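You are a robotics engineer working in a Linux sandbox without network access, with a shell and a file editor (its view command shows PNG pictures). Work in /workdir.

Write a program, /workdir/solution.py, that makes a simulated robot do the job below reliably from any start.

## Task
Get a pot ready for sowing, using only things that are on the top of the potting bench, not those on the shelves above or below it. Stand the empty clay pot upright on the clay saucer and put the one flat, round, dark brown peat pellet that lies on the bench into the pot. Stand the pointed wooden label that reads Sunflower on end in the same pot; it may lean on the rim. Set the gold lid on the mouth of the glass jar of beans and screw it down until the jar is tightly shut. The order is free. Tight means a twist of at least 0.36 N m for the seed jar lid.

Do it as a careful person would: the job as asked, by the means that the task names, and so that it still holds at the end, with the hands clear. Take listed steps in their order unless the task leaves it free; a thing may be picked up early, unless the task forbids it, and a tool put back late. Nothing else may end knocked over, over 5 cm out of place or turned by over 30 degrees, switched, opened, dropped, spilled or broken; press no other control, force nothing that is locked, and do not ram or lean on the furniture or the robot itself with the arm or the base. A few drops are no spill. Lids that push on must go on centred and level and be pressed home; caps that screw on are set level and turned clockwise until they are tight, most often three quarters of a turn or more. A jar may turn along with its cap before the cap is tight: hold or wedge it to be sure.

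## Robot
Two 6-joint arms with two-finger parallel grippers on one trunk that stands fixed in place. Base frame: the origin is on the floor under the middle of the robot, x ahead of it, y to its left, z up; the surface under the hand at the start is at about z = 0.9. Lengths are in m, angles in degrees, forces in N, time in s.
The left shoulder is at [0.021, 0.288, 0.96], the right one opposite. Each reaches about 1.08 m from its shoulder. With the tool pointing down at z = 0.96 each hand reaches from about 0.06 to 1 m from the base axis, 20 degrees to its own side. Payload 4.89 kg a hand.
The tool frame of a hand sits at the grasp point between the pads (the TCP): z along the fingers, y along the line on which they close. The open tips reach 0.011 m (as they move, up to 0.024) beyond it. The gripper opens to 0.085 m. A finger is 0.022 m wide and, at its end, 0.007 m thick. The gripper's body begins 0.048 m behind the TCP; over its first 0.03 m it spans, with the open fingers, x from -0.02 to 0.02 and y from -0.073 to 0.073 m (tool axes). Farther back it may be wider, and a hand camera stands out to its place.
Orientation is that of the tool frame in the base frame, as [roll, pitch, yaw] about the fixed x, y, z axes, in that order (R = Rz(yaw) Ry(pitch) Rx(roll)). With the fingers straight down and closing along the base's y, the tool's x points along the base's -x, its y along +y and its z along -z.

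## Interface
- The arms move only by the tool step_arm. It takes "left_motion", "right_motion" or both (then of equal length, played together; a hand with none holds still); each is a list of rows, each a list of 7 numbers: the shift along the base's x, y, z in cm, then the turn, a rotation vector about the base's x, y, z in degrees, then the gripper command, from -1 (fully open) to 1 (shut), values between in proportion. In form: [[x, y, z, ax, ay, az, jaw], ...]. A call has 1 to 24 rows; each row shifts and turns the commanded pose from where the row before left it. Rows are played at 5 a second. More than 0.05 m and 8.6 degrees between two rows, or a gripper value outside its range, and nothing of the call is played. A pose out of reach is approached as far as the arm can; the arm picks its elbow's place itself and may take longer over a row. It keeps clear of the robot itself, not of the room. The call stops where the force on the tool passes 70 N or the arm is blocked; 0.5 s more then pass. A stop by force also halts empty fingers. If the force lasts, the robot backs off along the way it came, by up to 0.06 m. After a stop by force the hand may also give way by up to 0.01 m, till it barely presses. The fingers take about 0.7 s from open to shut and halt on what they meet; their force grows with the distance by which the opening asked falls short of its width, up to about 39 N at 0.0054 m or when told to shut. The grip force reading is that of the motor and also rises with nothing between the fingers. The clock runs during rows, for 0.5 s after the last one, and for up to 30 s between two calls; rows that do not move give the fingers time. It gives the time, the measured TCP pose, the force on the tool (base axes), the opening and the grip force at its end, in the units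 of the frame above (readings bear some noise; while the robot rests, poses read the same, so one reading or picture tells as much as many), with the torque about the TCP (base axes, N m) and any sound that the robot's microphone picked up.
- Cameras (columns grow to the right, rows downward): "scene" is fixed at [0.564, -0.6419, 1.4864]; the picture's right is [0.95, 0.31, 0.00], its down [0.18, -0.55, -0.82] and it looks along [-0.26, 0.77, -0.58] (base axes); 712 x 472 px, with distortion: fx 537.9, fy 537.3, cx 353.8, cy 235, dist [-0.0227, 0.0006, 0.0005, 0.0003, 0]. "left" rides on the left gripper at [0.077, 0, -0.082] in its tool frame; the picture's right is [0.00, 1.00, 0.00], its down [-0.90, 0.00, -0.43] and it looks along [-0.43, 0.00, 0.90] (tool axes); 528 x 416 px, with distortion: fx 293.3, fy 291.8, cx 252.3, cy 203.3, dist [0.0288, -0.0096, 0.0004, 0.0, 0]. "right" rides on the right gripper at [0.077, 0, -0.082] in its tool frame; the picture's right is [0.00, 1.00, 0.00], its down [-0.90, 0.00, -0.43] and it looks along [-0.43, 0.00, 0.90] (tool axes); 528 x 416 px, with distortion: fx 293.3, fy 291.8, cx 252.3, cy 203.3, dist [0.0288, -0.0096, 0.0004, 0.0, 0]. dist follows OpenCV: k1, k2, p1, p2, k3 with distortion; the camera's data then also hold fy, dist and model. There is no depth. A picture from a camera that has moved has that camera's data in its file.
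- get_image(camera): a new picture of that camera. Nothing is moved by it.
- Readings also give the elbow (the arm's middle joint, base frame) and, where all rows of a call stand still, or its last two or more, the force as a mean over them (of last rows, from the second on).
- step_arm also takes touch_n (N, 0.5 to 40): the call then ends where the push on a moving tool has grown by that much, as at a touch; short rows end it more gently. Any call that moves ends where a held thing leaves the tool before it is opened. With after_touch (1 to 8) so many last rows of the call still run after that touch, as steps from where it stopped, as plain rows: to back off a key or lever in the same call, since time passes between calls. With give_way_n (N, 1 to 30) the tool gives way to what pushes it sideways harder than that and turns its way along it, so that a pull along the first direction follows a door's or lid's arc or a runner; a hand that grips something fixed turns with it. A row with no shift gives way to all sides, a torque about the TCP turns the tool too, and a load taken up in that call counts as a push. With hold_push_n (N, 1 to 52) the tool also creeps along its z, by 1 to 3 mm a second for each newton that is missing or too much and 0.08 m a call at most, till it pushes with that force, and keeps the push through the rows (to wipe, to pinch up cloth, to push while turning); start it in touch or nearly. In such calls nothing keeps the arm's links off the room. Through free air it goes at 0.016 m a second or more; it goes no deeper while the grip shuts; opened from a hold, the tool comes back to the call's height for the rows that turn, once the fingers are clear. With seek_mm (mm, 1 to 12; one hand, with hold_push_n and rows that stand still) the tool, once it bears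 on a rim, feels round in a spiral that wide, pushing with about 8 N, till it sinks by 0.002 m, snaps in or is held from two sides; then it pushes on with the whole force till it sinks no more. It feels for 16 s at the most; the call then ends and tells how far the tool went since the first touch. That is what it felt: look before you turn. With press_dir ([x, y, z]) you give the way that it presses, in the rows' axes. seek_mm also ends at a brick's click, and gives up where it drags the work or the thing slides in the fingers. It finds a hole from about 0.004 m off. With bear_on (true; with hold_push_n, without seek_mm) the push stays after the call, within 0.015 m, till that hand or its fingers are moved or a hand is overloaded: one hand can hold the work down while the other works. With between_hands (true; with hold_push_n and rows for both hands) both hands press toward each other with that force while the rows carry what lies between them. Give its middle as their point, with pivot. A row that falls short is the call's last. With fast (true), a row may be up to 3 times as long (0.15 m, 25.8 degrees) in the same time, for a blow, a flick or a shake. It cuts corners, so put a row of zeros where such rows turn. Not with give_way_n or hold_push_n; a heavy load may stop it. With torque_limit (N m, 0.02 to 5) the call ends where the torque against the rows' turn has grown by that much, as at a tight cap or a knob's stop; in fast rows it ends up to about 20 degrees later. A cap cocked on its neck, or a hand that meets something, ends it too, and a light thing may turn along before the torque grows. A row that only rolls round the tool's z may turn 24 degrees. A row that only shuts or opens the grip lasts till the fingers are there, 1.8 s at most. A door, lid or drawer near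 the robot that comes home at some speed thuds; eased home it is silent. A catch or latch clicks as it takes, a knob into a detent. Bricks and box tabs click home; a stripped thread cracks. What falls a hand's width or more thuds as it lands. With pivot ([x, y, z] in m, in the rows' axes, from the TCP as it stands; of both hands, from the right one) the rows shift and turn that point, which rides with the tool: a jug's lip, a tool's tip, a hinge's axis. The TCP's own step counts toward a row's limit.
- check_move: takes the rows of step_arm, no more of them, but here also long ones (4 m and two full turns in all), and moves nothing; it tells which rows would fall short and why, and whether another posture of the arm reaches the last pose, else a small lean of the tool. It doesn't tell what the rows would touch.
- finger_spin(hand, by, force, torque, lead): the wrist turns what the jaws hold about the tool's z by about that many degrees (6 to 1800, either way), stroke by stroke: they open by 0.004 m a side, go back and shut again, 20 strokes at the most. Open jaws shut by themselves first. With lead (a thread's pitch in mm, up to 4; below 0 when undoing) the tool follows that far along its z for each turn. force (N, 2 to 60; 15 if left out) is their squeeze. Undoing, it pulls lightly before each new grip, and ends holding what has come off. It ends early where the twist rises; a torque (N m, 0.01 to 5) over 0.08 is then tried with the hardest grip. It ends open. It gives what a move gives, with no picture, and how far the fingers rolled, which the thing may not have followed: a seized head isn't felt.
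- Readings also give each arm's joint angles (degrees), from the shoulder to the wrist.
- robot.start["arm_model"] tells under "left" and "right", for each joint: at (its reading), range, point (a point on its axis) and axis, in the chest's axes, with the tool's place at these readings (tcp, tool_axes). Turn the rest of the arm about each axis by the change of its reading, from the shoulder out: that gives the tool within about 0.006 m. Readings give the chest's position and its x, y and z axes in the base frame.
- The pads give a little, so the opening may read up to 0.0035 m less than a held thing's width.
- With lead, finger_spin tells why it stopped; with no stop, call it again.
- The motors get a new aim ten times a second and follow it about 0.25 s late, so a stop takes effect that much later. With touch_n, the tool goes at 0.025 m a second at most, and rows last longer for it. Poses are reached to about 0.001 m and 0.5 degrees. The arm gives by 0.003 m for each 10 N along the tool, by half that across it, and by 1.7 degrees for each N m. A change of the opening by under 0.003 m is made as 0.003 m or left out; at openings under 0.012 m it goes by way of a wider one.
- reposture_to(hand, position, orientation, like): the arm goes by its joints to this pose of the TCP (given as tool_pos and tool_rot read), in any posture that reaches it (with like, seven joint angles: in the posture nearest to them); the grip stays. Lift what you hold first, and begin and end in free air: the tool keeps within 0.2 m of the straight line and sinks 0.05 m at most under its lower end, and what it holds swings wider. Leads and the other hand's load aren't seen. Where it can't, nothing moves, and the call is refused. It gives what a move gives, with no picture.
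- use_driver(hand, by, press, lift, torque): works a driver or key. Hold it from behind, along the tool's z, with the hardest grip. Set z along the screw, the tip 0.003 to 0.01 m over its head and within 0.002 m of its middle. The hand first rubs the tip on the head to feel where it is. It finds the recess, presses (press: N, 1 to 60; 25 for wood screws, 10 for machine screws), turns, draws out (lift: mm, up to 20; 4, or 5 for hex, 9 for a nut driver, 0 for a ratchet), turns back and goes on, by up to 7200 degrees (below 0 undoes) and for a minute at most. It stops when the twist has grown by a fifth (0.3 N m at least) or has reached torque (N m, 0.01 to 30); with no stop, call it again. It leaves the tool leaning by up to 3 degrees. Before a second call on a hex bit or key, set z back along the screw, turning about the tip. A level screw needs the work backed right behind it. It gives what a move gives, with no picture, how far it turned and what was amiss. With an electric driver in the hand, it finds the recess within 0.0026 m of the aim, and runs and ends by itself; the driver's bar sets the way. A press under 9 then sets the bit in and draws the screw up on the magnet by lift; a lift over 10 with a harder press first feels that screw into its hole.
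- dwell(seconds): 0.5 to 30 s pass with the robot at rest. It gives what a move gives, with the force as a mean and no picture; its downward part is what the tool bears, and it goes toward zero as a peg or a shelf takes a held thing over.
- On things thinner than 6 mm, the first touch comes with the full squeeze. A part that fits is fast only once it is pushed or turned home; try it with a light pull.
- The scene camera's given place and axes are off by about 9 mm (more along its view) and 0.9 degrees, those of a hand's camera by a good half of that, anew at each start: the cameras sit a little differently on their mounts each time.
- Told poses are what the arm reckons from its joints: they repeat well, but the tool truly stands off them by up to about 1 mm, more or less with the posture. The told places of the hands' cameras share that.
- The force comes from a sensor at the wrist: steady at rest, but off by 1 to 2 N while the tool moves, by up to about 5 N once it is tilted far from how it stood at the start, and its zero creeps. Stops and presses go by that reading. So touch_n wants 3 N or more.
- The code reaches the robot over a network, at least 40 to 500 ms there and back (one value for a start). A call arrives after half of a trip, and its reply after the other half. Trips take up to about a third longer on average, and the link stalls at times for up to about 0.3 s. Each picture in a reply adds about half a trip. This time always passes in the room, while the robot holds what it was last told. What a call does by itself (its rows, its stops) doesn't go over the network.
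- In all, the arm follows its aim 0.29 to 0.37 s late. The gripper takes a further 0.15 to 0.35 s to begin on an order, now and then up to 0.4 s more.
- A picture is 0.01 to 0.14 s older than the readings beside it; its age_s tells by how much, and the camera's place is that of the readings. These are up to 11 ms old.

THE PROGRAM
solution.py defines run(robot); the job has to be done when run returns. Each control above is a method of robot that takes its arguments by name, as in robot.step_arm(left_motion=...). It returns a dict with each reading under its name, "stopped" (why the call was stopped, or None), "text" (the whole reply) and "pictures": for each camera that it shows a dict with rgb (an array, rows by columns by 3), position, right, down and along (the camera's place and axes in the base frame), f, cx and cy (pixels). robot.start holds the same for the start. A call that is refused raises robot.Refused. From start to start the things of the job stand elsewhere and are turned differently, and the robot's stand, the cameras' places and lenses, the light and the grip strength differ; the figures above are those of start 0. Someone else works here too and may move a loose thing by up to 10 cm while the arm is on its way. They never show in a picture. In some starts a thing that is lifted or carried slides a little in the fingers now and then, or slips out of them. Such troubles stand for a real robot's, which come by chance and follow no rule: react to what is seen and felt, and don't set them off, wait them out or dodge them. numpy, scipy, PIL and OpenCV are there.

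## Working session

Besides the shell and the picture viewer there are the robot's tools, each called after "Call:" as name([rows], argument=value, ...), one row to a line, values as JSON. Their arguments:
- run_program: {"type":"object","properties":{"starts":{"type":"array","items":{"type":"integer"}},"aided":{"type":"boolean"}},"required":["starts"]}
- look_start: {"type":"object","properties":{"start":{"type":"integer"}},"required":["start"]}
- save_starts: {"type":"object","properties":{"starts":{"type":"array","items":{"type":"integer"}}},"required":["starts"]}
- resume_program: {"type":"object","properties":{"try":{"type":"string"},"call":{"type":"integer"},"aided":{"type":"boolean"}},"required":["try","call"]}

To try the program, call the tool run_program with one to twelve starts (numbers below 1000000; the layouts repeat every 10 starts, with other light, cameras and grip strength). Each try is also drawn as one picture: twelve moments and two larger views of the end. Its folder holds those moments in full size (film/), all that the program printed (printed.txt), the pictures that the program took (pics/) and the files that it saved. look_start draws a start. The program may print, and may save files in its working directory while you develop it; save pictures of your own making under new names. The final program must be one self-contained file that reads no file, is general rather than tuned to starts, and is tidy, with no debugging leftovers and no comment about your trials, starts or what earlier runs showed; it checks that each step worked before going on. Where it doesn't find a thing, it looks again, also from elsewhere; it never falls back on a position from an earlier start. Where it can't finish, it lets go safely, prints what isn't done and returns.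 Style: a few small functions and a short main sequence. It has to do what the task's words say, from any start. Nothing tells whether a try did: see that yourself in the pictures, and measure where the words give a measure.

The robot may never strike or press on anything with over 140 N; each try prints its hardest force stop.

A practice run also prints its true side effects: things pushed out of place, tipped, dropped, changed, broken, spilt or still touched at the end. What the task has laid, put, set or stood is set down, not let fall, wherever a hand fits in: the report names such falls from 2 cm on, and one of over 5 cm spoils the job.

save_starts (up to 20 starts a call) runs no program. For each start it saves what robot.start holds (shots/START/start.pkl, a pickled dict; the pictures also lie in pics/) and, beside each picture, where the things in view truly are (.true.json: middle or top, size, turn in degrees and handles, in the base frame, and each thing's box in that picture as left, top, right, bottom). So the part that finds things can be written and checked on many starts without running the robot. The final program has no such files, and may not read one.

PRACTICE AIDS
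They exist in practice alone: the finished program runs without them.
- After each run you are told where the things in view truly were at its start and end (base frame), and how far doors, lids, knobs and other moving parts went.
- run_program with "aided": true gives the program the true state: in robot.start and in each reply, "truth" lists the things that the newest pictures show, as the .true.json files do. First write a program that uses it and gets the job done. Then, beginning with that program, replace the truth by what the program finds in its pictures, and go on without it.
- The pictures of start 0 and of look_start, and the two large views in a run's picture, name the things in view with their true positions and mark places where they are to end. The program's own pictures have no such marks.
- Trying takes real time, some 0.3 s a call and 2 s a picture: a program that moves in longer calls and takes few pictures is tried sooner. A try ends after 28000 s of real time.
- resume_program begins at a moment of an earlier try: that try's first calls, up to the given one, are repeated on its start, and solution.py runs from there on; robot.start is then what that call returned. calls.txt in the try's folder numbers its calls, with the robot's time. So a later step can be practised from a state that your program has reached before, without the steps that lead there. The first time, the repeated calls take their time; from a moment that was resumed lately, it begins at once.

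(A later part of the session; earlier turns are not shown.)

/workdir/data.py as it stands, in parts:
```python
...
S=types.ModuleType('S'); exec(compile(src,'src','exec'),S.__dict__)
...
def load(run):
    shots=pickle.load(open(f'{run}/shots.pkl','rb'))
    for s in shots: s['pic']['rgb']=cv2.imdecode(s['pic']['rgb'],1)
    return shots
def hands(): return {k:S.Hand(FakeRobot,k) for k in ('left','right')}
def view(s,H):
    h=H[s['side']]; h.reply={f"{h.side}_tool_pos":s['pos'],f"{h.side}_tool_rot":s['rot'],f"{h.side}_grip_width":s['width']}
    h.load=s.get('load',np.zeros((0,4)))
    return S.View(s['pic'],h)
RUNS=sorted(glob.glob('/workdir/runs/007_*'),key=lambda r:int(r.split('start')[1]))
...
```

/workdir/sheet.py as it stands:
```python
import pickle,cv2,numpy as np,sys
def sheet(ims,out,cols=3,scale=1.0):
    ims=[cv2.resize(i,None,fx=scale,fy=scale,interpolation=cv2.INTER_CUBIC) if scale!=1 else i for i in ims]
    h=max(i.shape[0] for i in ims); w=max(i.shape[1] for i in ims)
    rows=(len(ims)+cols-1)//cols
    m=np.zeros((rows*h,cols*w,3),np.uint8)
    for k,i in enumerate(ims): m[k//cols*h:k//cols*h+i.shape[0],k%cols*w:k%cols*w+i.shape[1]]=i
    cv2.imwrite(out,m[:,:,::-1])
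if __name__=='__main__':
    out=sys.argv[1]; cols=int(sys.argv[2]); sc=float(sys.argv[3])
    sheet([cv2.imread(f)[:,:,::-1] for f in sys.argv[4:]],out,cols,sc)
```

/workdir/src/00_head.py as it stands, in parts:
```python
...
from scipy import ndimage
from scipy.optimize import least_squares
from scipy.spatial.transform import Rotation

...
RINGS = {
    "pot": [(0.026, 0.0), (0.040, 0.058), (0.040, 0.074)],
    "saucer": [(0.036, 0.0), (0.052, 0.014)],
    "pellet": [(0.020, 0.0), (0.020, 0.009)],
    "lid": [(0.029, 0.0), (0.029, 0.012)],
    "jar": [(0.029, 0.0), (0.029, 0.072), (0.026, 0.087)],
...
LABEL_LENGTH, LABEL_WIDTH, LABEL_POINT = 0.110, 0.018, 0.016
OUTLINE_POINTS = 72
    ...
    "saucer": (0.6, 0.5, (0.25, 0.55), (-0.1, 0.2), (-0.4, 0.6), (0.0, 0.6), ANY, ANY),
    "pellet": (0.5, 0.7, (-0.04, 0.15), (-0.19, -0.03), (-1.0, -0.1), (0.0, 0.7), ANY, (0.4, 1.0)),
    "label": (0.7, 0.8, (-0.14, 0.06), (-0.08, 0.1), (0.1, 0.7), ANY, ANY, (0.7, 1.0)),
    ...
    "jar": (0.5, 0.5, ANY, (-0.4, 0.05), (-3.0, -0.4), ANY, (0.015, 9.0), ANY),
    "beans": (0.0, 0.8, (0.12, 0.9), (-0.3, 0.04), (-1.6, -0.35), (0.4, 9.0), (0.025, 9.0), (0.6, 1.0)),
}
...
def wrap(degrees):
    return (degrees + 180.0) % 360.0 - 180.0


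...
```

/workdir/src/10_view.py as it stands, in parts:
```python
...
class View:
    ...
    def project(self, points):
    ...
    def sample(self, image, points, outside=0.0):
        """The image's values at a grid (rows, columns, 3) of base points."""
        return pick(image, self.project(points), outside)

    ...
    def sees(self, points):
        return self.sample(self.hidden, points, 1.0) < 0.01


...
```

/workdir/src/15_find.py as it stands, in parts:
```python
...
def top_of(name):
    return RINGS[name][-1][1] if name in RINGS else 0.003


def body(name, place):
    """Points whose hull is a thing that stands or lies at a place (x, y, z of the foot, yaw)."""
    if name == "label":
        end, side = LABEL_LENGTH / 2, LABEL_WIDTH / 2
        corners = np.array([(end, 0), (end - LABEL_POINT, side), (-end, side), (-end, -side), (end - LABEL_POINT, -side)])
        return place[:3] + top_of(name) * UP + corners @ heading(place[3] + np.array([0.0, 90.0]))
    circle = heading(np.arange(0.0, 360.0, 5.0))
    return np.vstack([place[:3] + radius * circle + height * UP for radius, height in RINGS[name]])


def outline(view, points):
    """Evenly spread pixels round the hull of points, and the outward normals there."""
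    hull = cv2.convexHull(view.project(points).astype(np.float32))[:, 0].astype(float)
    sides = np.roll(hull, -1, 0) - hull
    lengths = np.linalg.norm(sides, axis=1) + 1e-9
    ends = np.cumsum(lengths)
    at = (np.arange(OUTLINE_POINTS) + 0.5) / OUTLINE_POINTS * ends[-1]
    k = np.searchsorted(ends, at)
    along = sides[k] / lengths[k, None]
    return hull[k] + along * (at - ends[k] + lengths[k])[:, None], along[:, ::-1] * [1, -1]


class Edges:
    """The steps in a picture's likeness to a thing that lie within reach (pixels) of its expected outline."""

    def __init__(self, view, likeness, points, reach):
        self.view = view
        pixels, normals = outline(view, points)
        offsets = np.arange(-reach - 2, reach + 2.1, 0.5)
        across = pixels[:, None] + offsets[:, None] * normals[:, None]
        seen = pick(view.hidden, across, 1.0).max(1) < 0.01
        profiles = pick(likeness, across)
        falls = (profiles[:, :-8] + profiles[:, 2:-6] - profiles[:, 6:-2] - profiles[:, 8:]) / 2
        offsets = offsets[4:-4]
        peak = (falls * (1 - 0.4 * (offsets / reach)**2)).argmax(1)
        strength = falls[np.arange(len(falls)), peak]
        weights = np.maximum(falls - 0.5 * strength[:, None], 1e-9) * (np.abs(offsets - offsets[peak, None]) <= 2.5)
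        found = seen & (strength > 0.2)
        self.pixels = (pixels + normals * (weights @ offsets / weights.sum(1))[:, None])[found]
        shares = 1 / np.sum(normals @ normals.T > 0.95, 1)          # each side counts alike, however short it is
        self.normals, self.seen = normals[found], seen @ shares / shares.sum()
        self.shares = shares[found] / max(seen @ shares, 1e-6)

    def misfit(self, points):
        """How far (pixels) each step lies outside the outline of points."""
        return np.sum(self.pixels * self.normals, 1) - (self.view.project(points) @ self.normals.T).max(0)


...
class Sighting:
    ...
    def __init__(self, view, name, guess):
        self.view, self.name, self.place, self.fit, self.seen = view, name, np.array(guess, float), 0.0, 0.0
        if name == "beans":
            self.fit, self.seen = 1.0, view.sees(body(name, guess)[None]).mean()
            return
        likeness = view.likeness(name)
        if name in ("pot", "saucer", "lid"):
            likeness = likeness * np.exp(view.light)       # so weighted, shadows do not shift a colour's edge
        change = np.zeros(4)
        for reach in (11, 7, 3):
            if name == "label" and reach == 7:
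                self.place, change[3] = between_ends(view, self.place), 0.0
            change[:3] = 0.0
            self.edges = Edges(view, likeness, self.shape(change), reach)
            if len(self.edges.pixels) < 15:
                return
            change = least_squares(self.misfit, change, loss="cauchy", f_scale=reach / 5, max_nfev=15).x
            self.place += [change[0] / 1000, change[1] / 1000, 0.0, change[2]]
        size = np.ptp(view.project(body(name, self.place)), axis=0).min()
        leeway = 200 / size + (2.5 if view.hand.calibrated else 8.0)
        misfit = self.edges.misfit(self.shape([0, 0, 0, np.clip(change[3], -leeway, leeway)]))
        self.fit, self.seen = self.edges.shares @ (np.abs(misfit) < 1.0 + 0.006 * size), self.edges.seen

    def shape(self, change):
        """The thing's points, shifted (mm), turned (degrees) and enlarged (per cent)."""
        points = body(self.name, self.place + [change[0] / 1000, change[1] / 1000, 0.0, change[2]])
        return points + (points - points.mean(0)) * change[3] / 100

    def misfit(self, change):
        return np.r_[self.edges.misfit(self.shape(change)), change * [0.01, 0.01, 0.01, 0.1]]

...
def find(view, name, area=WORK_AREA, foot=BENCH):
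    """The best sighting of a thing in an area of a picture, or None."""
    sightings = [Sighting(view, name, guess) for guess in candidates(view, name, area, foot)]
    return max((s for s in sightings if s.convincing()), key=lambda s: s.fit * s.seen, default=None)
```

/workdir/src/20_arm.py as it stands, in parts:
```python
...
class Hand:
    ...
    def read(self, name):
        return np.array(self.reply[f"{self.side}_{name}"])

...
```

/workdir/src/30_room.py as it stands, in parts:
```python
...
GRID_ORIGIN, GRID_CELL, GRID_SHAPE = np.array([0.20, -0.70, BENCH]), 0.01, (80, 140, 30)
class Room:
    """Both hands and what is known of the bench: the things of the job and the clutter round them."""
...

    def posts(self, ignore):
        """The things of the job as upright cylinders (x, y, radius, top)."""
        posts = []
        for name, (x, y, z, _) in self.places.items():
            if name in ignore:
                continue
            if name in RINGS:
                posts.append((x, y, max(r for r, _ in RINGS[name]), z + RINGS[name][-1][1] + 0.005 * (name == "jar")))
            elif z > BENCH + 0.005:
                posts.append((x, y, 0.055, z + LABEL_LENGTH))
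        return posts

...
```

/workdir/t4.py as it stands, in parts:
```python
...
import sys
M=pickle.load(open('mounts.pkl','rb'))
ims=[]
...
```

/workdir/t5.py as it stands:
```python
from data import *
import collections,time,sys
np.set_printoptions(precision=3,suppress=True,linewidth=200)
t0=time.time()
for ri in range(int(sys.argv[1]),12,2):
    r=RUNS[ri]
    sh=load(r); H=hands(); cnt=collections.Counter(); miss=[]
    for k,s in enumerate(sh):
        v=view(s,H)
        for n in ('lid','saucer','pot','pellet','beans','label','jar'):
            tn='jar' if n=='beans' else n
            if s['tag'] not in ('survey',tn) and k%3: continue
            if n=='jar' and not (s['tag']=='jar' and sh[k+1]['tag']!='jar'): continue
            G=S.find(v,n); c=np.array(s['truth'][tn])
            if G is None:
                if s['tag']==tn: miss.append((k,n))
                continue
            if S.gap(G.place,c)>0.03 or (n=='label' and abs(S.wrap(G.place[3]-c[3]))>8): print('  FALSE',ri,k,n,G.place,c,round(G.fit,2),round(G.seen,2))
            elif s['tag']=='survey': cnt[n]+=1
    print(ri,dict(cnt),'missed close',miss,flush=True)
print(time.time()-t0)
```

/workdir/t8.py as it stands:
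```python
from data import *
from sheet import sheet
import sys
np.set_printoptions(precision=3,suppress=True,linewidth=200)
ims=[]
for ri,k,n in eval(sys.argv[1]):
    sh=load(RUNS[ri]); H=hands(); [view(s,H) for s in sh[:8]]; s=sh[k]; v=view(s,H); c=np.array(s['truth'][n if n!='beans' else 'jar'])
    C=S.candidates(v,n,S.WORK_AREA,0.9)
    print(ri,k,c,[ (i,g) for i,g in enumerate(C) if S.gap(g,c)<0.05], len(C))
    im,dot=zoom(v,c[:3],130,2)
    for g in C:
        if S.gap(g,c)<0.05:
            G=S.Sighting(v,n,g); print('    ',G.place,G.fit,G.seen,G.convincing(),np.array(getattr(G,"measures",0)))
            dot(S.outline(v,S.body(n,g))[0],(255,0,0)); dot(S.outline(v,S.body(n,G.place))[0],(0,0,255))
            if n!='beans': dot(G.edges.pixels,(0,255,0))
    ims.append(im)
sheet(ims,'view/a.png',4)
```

```bash
cd /workdir && python3 - <<'E'
p='/workdir/src/15_find.py'
s=open(p).read()
s=s.replace('''def outline(view''','''def solve(misfit, start, tolerance):
    """Parameters near start that make the misfits small; those well over the tolerance count for little."""
    values = np.array(start, float)
    for slacks in ((6, 4, 3, 2, 1.5, 1), (1, 1, 1, 1)):
        errors, step = misfit(values), np.zeros(len(values))
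        slopes = np.stack([(misfit(values + 0.1 * unit) - errors) / 0.1 for unit in np.eye(len(values))], 1)
        for slack in slacks:
            weighted = slopes.T / (1 + ((errors + slopes @ step) / (slack * tolerance))**2)
            step = -np.linalg.solve(weighted @ slopes, weighted @ errors)
        values += step
    return values


def outline(view''')
s=s.replace('''least_squares(self.misfit, change, loss="cauchy", f_scale=reach / 5, max_nfev=15).x''','''solve(self.misfit, change, reach / 5)''')
s=s.replace('''            self.place += [change''','''            change = np.clip(change, -15, 15)
            self.place += [change''')
open(p,'w').write(s)
p='/workdir/src/00_head.py'
s=open(p).read()
s=s.replace('from scipy.optimize import least_squares\n','')
s=s.replace('(-0.3, 0.04), (-1.6, -0.35), (0.4, 9.0), (0.025, 9.0), (0.6, 1.0)','(-0.3, 0.08), (-1.6, -0.35), (0.4, 9.0), (0.03, 9.0), (0.5, 1.0)')
s=s.replace('"pellet": (0.5, 0.7,','"pellet": (0.55, 0.7,')
open(p,'w').write(s)
E
export OMP_NUM_THREADS=1 OPENBLAS_NUM_THREADS=1; python3 t5.py 0 >o1.txt & python3 t5.py 1 >o2.txt; wait; cat o1.txt o2.txt
```

```text
0 {'lid': 3, 'saucer': 5, 'pellet': 5, 'beans': 6, 'pot': 3, 'label': 3} missed close [(40, 'label'), (41, 'label')]
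2 {'lid': 5, 'beans': 5, 'saucer': 5, 'pellet': 6, 'pot': 3, 'label': 2} missed close [(35, 'pellet')]
4 {'lid': 5, 'pellet': 6, 'beans': 5, 'saucer': 5, 'pot': 3, 'label': 2} missed close [(37, 'label'), (40, 'label')]
6 {'lid': 5, 'beans': 3, 'saucer': 5, 'pot': 4, 'label': 6, 'pellet': 3} missed close []
  FALSE 8 7 beans [0.725 0.075 0.9   0.   ] [  0.756   0.086   0.9   355.   ] 1.0 1.0
8 {'lid': 6, 'saucer': 4, 'pellet': 6, 'beans': 3, 'pot': 3, 'label': 3} missed close [(35, 'pellet')]
10 {'lid': 3, 'saucer': 6, 'pellet': 5, 'beans': 6, 'pot': 3, 'label': 3} missed close []
132.04692363739014
1 {'lid': 4, 'beans': 3, 'saucer': 5, 'pellet': 6, 'pot': 2, 'label': 2} missed close []
3 {'lid': 6, 'saucer': 3, 'beans': 6, 'pot': 3, 'pellet': 2} missed close [(35, 'label'), (36, 'label'), (38, 'label'), (40, 'label')]
5 {'lid': 5, 'saucer': 3, 'beans': 4, 'pellet': 4, 'pot': 2, 'label': 3} missed close [(38, 'label'), (41, 'label')]
7 {'lid': 6, 'saucer': 4, 'pellet': 5, 'beans': 4, 'pot': 4, 'label': 4} missed close []
9 {'lid': 6, 'pellet': 5, 'beans': 6, 'saucer': 5, 'pot': 3, 'label': 2} missed close []
11 {'lid': 5, 'beans': 3, 'saucer': 5, 'pellet': 6, 'pot': 2, 'label': 2} missed close []
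129.13472056388855
```

```bash
cd /workdir && python3 t8.py "[(0,40,'label'),(0,41,'label'),(4,37,'label'),(5,38,'label'),(3,35,'label'),(3,36,'label'),(3,4,'label'),(3,7,'label')]"
```

```text
0 40 [  0.556  -0.304   0.9   329.   ] [(0, array([  0.56 ,  -0.303,   0.9  , 150.   ]))] 10
     [  0.559  -0.303   0.9   329.88 ] 0.6523809523809523 1.0000000000000004 False 0
0 41 [  0.556  -0.304   0.9   329.   ] [(2, array([  0.56 ,  -0.305,   0.9  , 150.   ])), (7, array([ 0.543, -0.34 ,  0.9  , 78.   ]))] 10
     [  0.557  -0.304   0.9   330.078] 0.6860591133004925 1.0000000000000002 False 0
     [  0.538  -0.347   0.9   260.496] 0.1725944170771757 1.0 False 0
4 37 [  0.388  -0.222   0.9   316.   ] [(6, array([  0.383,  -0.22 ,   0.9  , 138.   ]))] 10
     [  0.391  -0.227   0.9   317.729] 0.6974384236453202 1.0000000000000002 False 0
5 38 [  0.641  -0.284   0.9   268.   ] [(2, array([ 0.643, -0.283,  0.9  , 90.   ]))] 10
     [  0.643  -0.286   0.9   268.944] 0.56 1.0 False 0
3 35 [  0.376  -0.326   0.9   357.   ] [(3, array([ 0.375, -0.333,  0.9  ,  0.   ]))] 10
     [ 0.379 -0.333  0.9   -0.992] 0.5742857142857143 1.0 False 0
3 36 [  0.376  -0.326   0.9   357.   ] [(3, array([ 0.375, -0.333,  0.9  ,  0.   ]))] 10
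     [ 0.379 -0.333  0.9   -1.013] 0.5742857142857143 1.0 False 0
3 4 [  0.376  -0.326   0.9   357.   ] [(1, array([ 0.375, -0.335,  0.9  ,  0.   ]))] 10
     [ 0.38  -0.334  0.9   -1.096] 0.6923809523809523 1.0000000000000004 False 0
3 7 [  0.376  -0.326   0.9   357.   ] [(2, array([  0.375,  -0.325,   0.9  , 174.   ]))] 10
     [  0.377  -0.33    0.9   359.859] 0.9166666666666665 0.48571428571428565 False 0
```

View /workdir/view/a.png

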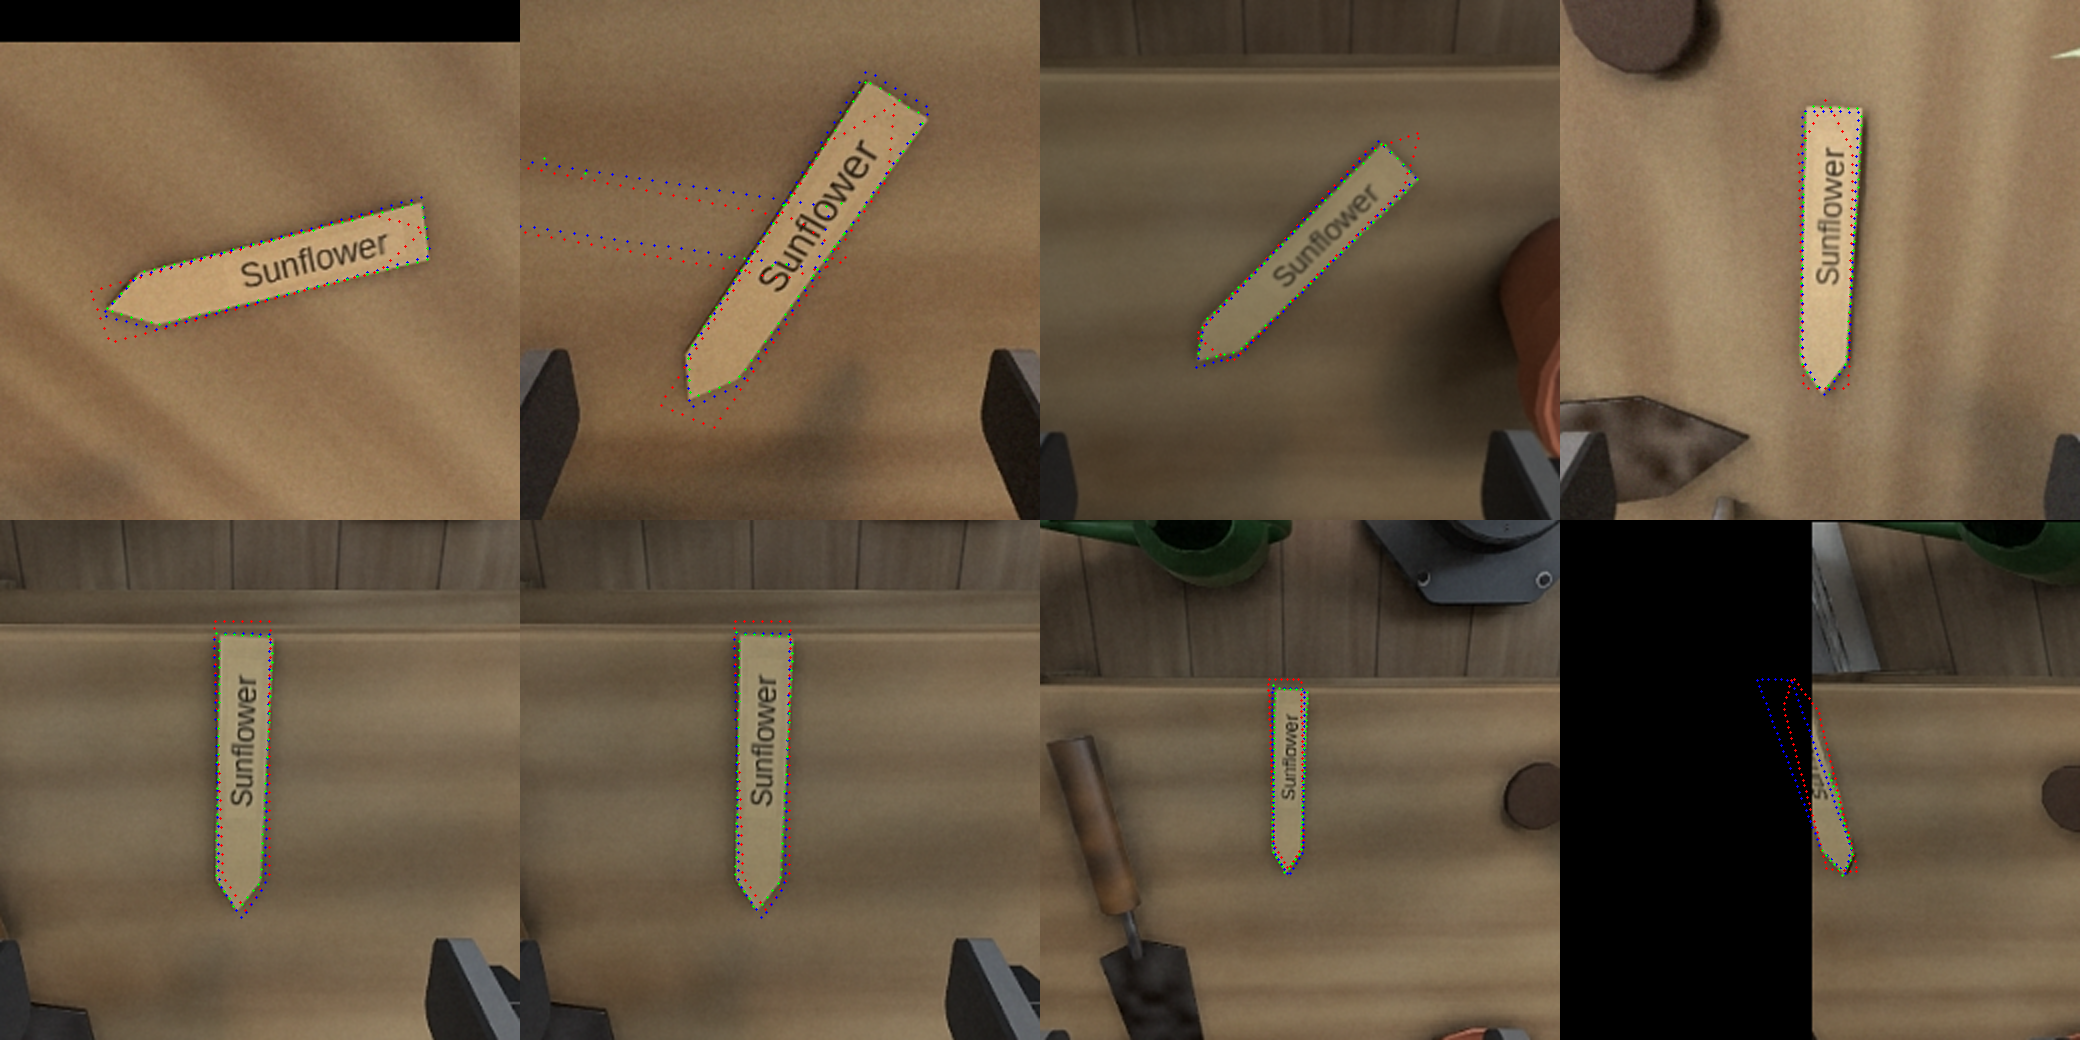

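```bash
cd /workdir && python3 - <<'E'
p='/workdir/src/15_find.py'
s=open(p).read()
a=s.index('def outline(view'); b=s.index('class Edges')
s=s[:a]+'''def hull(view, points):
    """The corners of the hull of points in a picture, and the lengths and directions of the sides after them."""
    corners = cv2.convexHull(view.project(points).astype(np.float32))[:, 0].astype(float)
    sides = np.roll(corners, -1, 0) - corners
    lengths = np.linalg.norm(sides, axis=1) + 1e-9
    return corners, lengths, sides / lengths[:, None]


def outline(view, points):
    """Evenly spread pixels round the hull of points, and the outward normals there."""
    corners, lengths, along = hull(view, points)
    ends = np.cumsum(lengths)
    at = (np.arange(OUTLINE_POINTS) + 0.5) / OUTLINE_POINTS * ends[-1]
    k = np.searchsorted(ends, at)
    return corners[k] + along[k] * (at - ends[k] + lengths[k])[:, None], along[k, ::-1] * [1, -1]


'''+s[b:]
s=s.replace('''        return np.sum(self.pixels * self.normals, 1) - (self.view.project(points) @ self.normals.T).max(0)
''','''        corners, _, along = hull(self.view, points)
        normals = along[:, ::-1] * [1, -1]
        return (self.pixels @ normals.T - np.sum(corners * normals, 1)).max(1)
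''')
s=s.replace('''        self.normals, self.seen = normals[found], seen @ shares / shares.sum()
''','''        self.seen = seen @ shares / shares.sum()
''')
open(p,'w').write(s)
E
export OMP_NUM_THREADS=1 OPENBLAS_NUM_THREADS=1; python3 t5.py 0 >o1.txt & python3 t5.py 1 >o2.txt; wait; cat o1.txt o2.txt
```

```text
0 {'lid': 3, 'saucer': 5, 'pellet': 5, 'beans': 6, 'pot': 3, 'label': 3} missed close []
2 {'lid': 5, 'beans': 5, 'saucer': 5, 'pellet': 6, 'pot': 3, 'label': 2} missed close [(35, 'pellet')]
4 {'lid': 5, 'pellet': 6, 'beans': 5, 'saucer': 5, 'pot': 3, 'label': 2} missed close []
6 {'lid': 5, 'beans': 3, 'saucer': 5, 'pot': 4, 'label': 6, 'pellet': 3} missed close []
  FALSE 8 7 beans [0.725 0.075 0.9   0.   ] [  0.756   0.086   0.9   355.   ] 1.0 1.0
8 {'lid': 6, 'saucer': 4, 'pellet': 6, 'beans': 3, 'pot': 3, 'label': 3} missed close [(35, 'pellet')]
10 {'lid': 3, 'saucer': 6, 'pellet': 5, 'beans': 6, 'pot': 3, 'label': 3} missed close []
137.94851350784302
1 {'lid': 4, 'beans': 3, 'saucer': 5, 'pellet': 6, 'pot': 2, 'label': 2} missed close []
3 {'lid': 6, 'saucer': 3, 'beans': 6, 'pot': 3, 'pellet': 2, 'label': 1} missed close []
5 {'lid': 5, 'saucer': 3, 'beans': 4, 'pellet': 4, 'pot': 2, 'label': 3} missed close []
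7 {'lid': 6, 'saucer': 4, 'pellet': 5, 'beans': 4, 'pot': 4, 'label': 4} missed close []
9 {'lid': 6, 'pellet': 5, 'beans': 6, 'saucer': 5, 'pot': 3, 'label': 2} missed close []
11 {'lid': 5, 'beans': 3, 'saucer': 5, 'pellet': 6, 'pot': 2, 'label': 2} missed close []
138.87626385688782
```

```bash
cd /workdir && cat >> src/15_find.py <<'E'


def fit_mount(sightings):
    """The camera's mount that makes sightings of one thing from several sides agree, and the misfit (pixels) left."""
    name, place = sightings[0].name, np.mean([s.place for s in sightings], 0)
    place[3] = sightings[0].place[3]
    units = np.array([0.001] * 3 + [0.003] * 3)

    def misfit(values):
        points = body(name, place + [values[6] / 1000, values[7] / 1000, 0.0, values[8]])
        for sighting in sightings:
            sighting.view.aim(values[:6] * units)
        errors = [s.edges.misfit(points) - values[9] for s in sightings]
        return np.concatenate(errors + [values * ([0.1] * 3 + [0.25] * 3 + [0.01] * 3 + [1.0])])

    values = solve(misfit, solve(misfit, np.zeros(10), 5.0), 0.8)
    return values[:6] * units, np.median(np.abs(misfit(values)))
E
cat > t3.py <<'E'
from data import *
import collections,time,pickle,sys
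np.set_printoptions(precision=2,suppress=True,linewidth=200)
res=collections.defaultdict(list); M={}
for r in RUNS:
    sh=load(r); H=hands()
    V=[view(s,H) for s in sh]
    for side,n in (('left','lid'),('right',sys.argv[1])):
        idx=[k for k,s in enumerate(sh) if s['tag']==n][1:]
        c=np.array(sh[idx[0]]['truth'][n]); area=(c[0]-.05,c[0]+.05,c[1]-.05,c[1]+.05)
        G=[g for g in (S.find(V[k],n,area) for k in idx) if g]
        m,e=S.fit_mount(G); H[side].mount=m; H[side].calibrated=True; M[r,side]=m
        print(r[-7:],side,len(G),m[:3]*1000,np.degrees(m[3:]),round(e,2))
    for k,s in enumerate(sh):
        if s['tag']=='survey': continue
        v=V[k]; v.aim(H[s['side']].mount)
        n=s['tag']; c=np.array(s['truth'][n]); area=(c[0]-.05,c[0]+.05,c[1]-.05,c[1]+.05)
        if n=='jar' and sh[k+1]['tag']=='jar': n='beans'
        g=S.find(v,n,area)
        if g is None: print('   bad',r[-7:],k,n); continue
        res[n].append((g.fit,g.seen,*(1000*(g.place-c)[:2]),S.wrap(g.place[3]-c[3]),*g.measures))
for n,a in res.items():
    a=np.array(a); a=a[a[:,0]>0]; print(n); print(np.percentile(a,[0,10,50,90,100],axis=0))
pickle.dump(M,open('mounts.pkl','wb'))
E
python3 t3.py label
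```

```text
_start1 left 5 [-0.6   5.52 -3.66] [-0.42  0.51 -0.02] 0.25
_start1 right 5 [-0.58 -1.12 -8.26] [ 0.1  -0.08 -0.28] 0.15
_start2 left 5 [-1.45  4.27  9.03] [ 0.46  0.62 -0.89] 0.3
_start2 right 5 [ 0.14 -2.57  2.28] [-0.65 -0.47  0.66] 0.1
_start3 left 5 [-4.1   1.58  4.04] [ 0.34 -0.14  0.42] 0.25
_start3 right 5 [-1.44  4.79 10.79] [-0.48  0.05 -0.62] 0.09
   bad _start3 35 pellet
_start4 left 5 [-3.93  0.77 -1.  ] [-0.29 -0.11 -0.25] 0.22
_start4 right 5 [ 6.8   4.29 -8.51] [-1.14 -0.35  0.15] 0.12
_start5 left 5 [5.35 1.51 9.62] [-0.02 -0.1  -0.16] 0.21
_start5 right 5 [ 4.55 -2.05 -5.51] [ 0.15 -0.08 -0.34] 0.12
_start6 left 5 [ 0.68  0.49 -1.15] [ 0.25  0.1  -0.25] 0.3
_start6 right 5 [-2.01 -0.37  0.7 ] [-0.22 -0.1   0.08] 0.14
_start7 left 5 [-2.73  0.16 -3.66] [ 0.09 -0.64 -0.14] 0.28
_start7 right 5 [ 0.91 -3.95  1.03] [ 0.01  0.09 -0.65] 0.12
_start8 left 5 [2.74 3.7  5.24] [-0.17  0.2   0.17] 0.24
_start8 right 5 [ 1.09 -2.84  9.59] [ 0.53 -0.11  0.13] 0.11
_start9 left 5 [-2.06  3.2   2.9 ] [ 0.26  0.33 -0.26] 0.2
_start9 right 5 [ 2.46 10.86 -4.71] [-0.01 -0.44 -0.29] 0.1
   bad _start9 35 pellet
start10 left 5 [6.79 1.13 8.7 ] [0.24 0.95 1.07] 0.22
start10 right 5 [ 1.57  6.23 -8.92] [-0.67 -0.68  0.6 ] 0.11
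start11 left 5 [-5.22 -5.37 -2.36] [ 0.25 -0.24 -0.01] 0.21
start11 right 5 [-2.95  3.17 -6.39] [-0.27 -0.26 -0.38] 0.09
start12 left 5 [ 4.86 -1.96 -8.6 ] [-0.04 -0.07 -0.7 ] 0.23
start12 right 5 [-2.7  -1.95 -3.49] [ 0.23 -0.48 -0.13] 0.14
lid
[[ 0.84  1.   -1.25 -1.79  0.   -0.01  0.42 -0.52  0.05  0.    1.  ]
 [ 0.95  1.   -0.71 -1.13  0.    0.02  0.44 -0.46  0.1   0.    1.  ]
 [ 0.99  1.   -0.04  0.07  0.    0.06  0.5  -0.3   0.2   0.    1.  ]
 [ 1.    1.    1.17  0.5   0.    0.1   0.58  0.02  0.36  0.01  1.  ]
 [ 1.    1.    1.86  1.39  0.    0.11  0.69  0.2   0.42  0.02  1.  ]]
beans
[[   1.      1.     -2.5    -2.5  -130.      0.15   -0.13   -0.9     0.44    0.04    0.91]
 [   1.      1.     -0.     -2.5  -118.      0.19   -0.07   -0.75    0.5     0.04    0.97]
 [   1.      1.      0.      0.     62.5     0.23   -0.02   -0.66    0.61    0.05    1.  ]
 [   1.      1.      2.5     0.    169.      0.31    0.01   -0.54    0.94    0.07    1.  ]
 [   1.      1.      2.5     2.5   169.      0.45    0.04   -0.48    1.06    0.08    1.  ]]
jar
[[   0.81    1.     -2.28   -2.45 -130.      0.29   -0.14   -1.14    1.15    0.05    1.  ]
 [   0.82    1.     -2.19   -1.96 -110.      0.32   -0.13   -1.11    1.16    0.05    1.  ]
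 [   0.98    1.     -1.15   -0.72   62.5     0.4    -0.11   -1.02    1.29    0.06    1.  ]
 [   1.      1.     -0.65    0.19  159.4     0.48   -0.08   -0.95    1.41    0.07    1.  ]
 [   1.      1.     -0.04    0.21  169.      0.48   -0.08   -0.88    1.48    0.07    1.  ]]
pot
[[   0.93    0.75   -1.61   -1.45 -178.      0.37    0.     -1.84    0.85    0.01    0.83]
 [   0.97    1.     -1.05   -0.88 -131.      0.42    0.02   -1.76    1.21    0.01    0.88]
 [   1.      1.     -0.18    0.11  -67.      0.5     0.07   -1.02    1.47    0.01    1.  ]
 [   1.      1.      1.04    1.03   58.      0.86    0.31   -0.6     1.62    0.03    1.  ]
 [   1.      1.      1.47    1.42  157.      0.89    0.38   -0.51    1.73    0.04    1.  ]]
saucer
[[   1.      0.85   -1.59   -1.21 -171.      0.35    0.     -0.1     0.18    0.      0.85]
 [   1.      0.97   -1.15   -0.96 -164.      0.37    0.03   -0.08    0.2     0.      0.99]
 [   1.      1.     -0.36    0.04   10.5     0.38    0.04   -0.04    0.25    0.      1.  ]
 [   1.      1.      0.55    0.72  151.      0.39    0.05    0.01    0.33    0.01    1.  ]
 [   1.      1.      1.3     1.44  177.      0.4     0.05    0.15    0.37    0.01    1.  ]]
pellet
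[[   0.63    1.     -1.47   -1.48 -168.      0.03   -0.12   -0.62    0.04    0.      0.64]
 [   0.84    1.     -0.97   -1.19 -168.      0.04   -0.11   -0.56    0.05    0.      1.  ]
 [   0.96    1.     -0.24   -0.12  -40.      0.05   -0.1    -0.53    0.08    0.01    1.  ]
 [   1.      1.      0.46    0.58  148.      0.06   -0.09   -0.45    0.34    0.01    1.  ]
 [   1.      1.      0.85    1.04  148.      0.08   -0.07   -0.21    0.53    0.01    1.  ]]
label
[[ 0.94  0.85 -1.59 -1.23 -0.77 -0.08 -0.02  0.27  0.24  0.01  0.92]
 [ 0.96  1.   -0.98 -1.03 -0.58 -0.07 -0.01  0.33  0.28  0.03  0.99]
 [ 1.    1.   -0.18 -0.05 -0.13 -0.04 -0.    0.38  0.34  0.04  1.  ]
 [ 1.    1.    0.74  0.45  0.62 -0.03  0.02  0.42  0.42  0.05  1.  ]
 [ 1.    1.    1.28  1.69  0.73 -0.03  0.02  0.48  0.6   0.06  1.  ]]
```

```bash
cd /workdir && python3 - <<'E'
p='/workdir/src/30_room.py'
s=open(p).read()
s=s.replace('''    def posts(self''','''    def map_clutter(self, views):
        """Whatever stands on the bench, is no thing of the job and shows bare wood in none of the views."""
        cells = GRID_ORIGIN + (np.moveaxis(np.indices(GRID_SHAPE), 0, -1) + 0.5) * GRID_CELL
        rows = cells.reshape(GRID_SHAPE[0], -1, 3)
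        shown, bare = np.zeros((2, *rows.shape[:2]), bool)
        for view in views:
            wood = (np.maximum(np.abs(view.red), np.abs(view.yellow)) < 0.1) & (view.light > -1.0)
            seen = view.sees(rows)
            shown |= seen
            bare |= seen & (view.sample(cv2.erode(wood.astype(np.float32), np.ones((7, 7))), rows) > 0.99)
        solid = (shown & ~bare).reshape(GRID_SHAPE) & (cells[..., 0] > 0.38)
        for name, place in self.places.items():
            solid &= np.hypot(cells[..., 0] - place[0], cells[..., 1] - place[1]) > radius_of(name) + 0.02
        solid = np.logical_and.accumulate(ndimage.binary_opening(solid, np.ones((2, 2, 1))), axis=2)
        solid[..., 9:] |= ndimage.binary_dilation(solid[..., 9:], np.ones((7, 7, 1)))      # tall things may overhang
        self.clutter = ndimage.distance_transform_edt(~solid, GRID_CELL) - GRID_CELL / 2

    def posts(self''')
s=s.replace("posts.append((x, y, max(r for r, _ in RINGS[name]), z + RINGS[name][-1][1] + 0.005 * (name == \"jar\")))","posts.append((x, y, radius_of(name), z + top_of(name) + 0.006 * (name == \"jar\")))")
open(p,'w').write(s)
p='/workdir/src/15_find.py'
s=open(p).read()
s=s.replace('''def body(''','''def radius_of(name):
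    return max(radius for radius, _ in RINGS[name]) if name in RINGS else LABEL_WIDTH / 2


def body(''')
open(p,'w').write(s)
E
cat > t9.py <<'E'
from data import *
from sheet import sheet
ims=[]; C={}
for r in RUNS:
    sh=load(r); H=hands(); V=[view(s,H) for s in sh[:8]]
    room=S.Room(FakeRobot); room.places={k:np.array(v) for k,v in sh[7]['truth'].items()}
    room.map_clutter(V); C[r]=(room.clutter,room.places)
    h=(room.clutter<=0); h=np.where(h.any(2),30-np.argmax(h[...,::-1],2),0)
    im=cv2.applyColorMap((h*255/25).clip(0,255).astype(np.uint8),cv2.COLORMAP_JET)[...,::-1].copy(); im[h==0]=0
    im=cv2.resize(im,None,fx=4,fy=4,interpolation=cv2.INTER_NEAREST)
    for n,p in room.places.items():
        q=(int((p[1]+.7)*400),int((p[0]-.2)*400)); cv2.circle(im,q,int(S.radius_of(n)*400),(255,255,255),1); cv2.putText(im,n,q,0,.4,(255,255,255))
    ims.append(im)
pickle.dump(C,open('clutter.pkl','wb'))
sheet(ims,'view/a.png',3)
E
python3 t9.py
```

```text
(no output)
```

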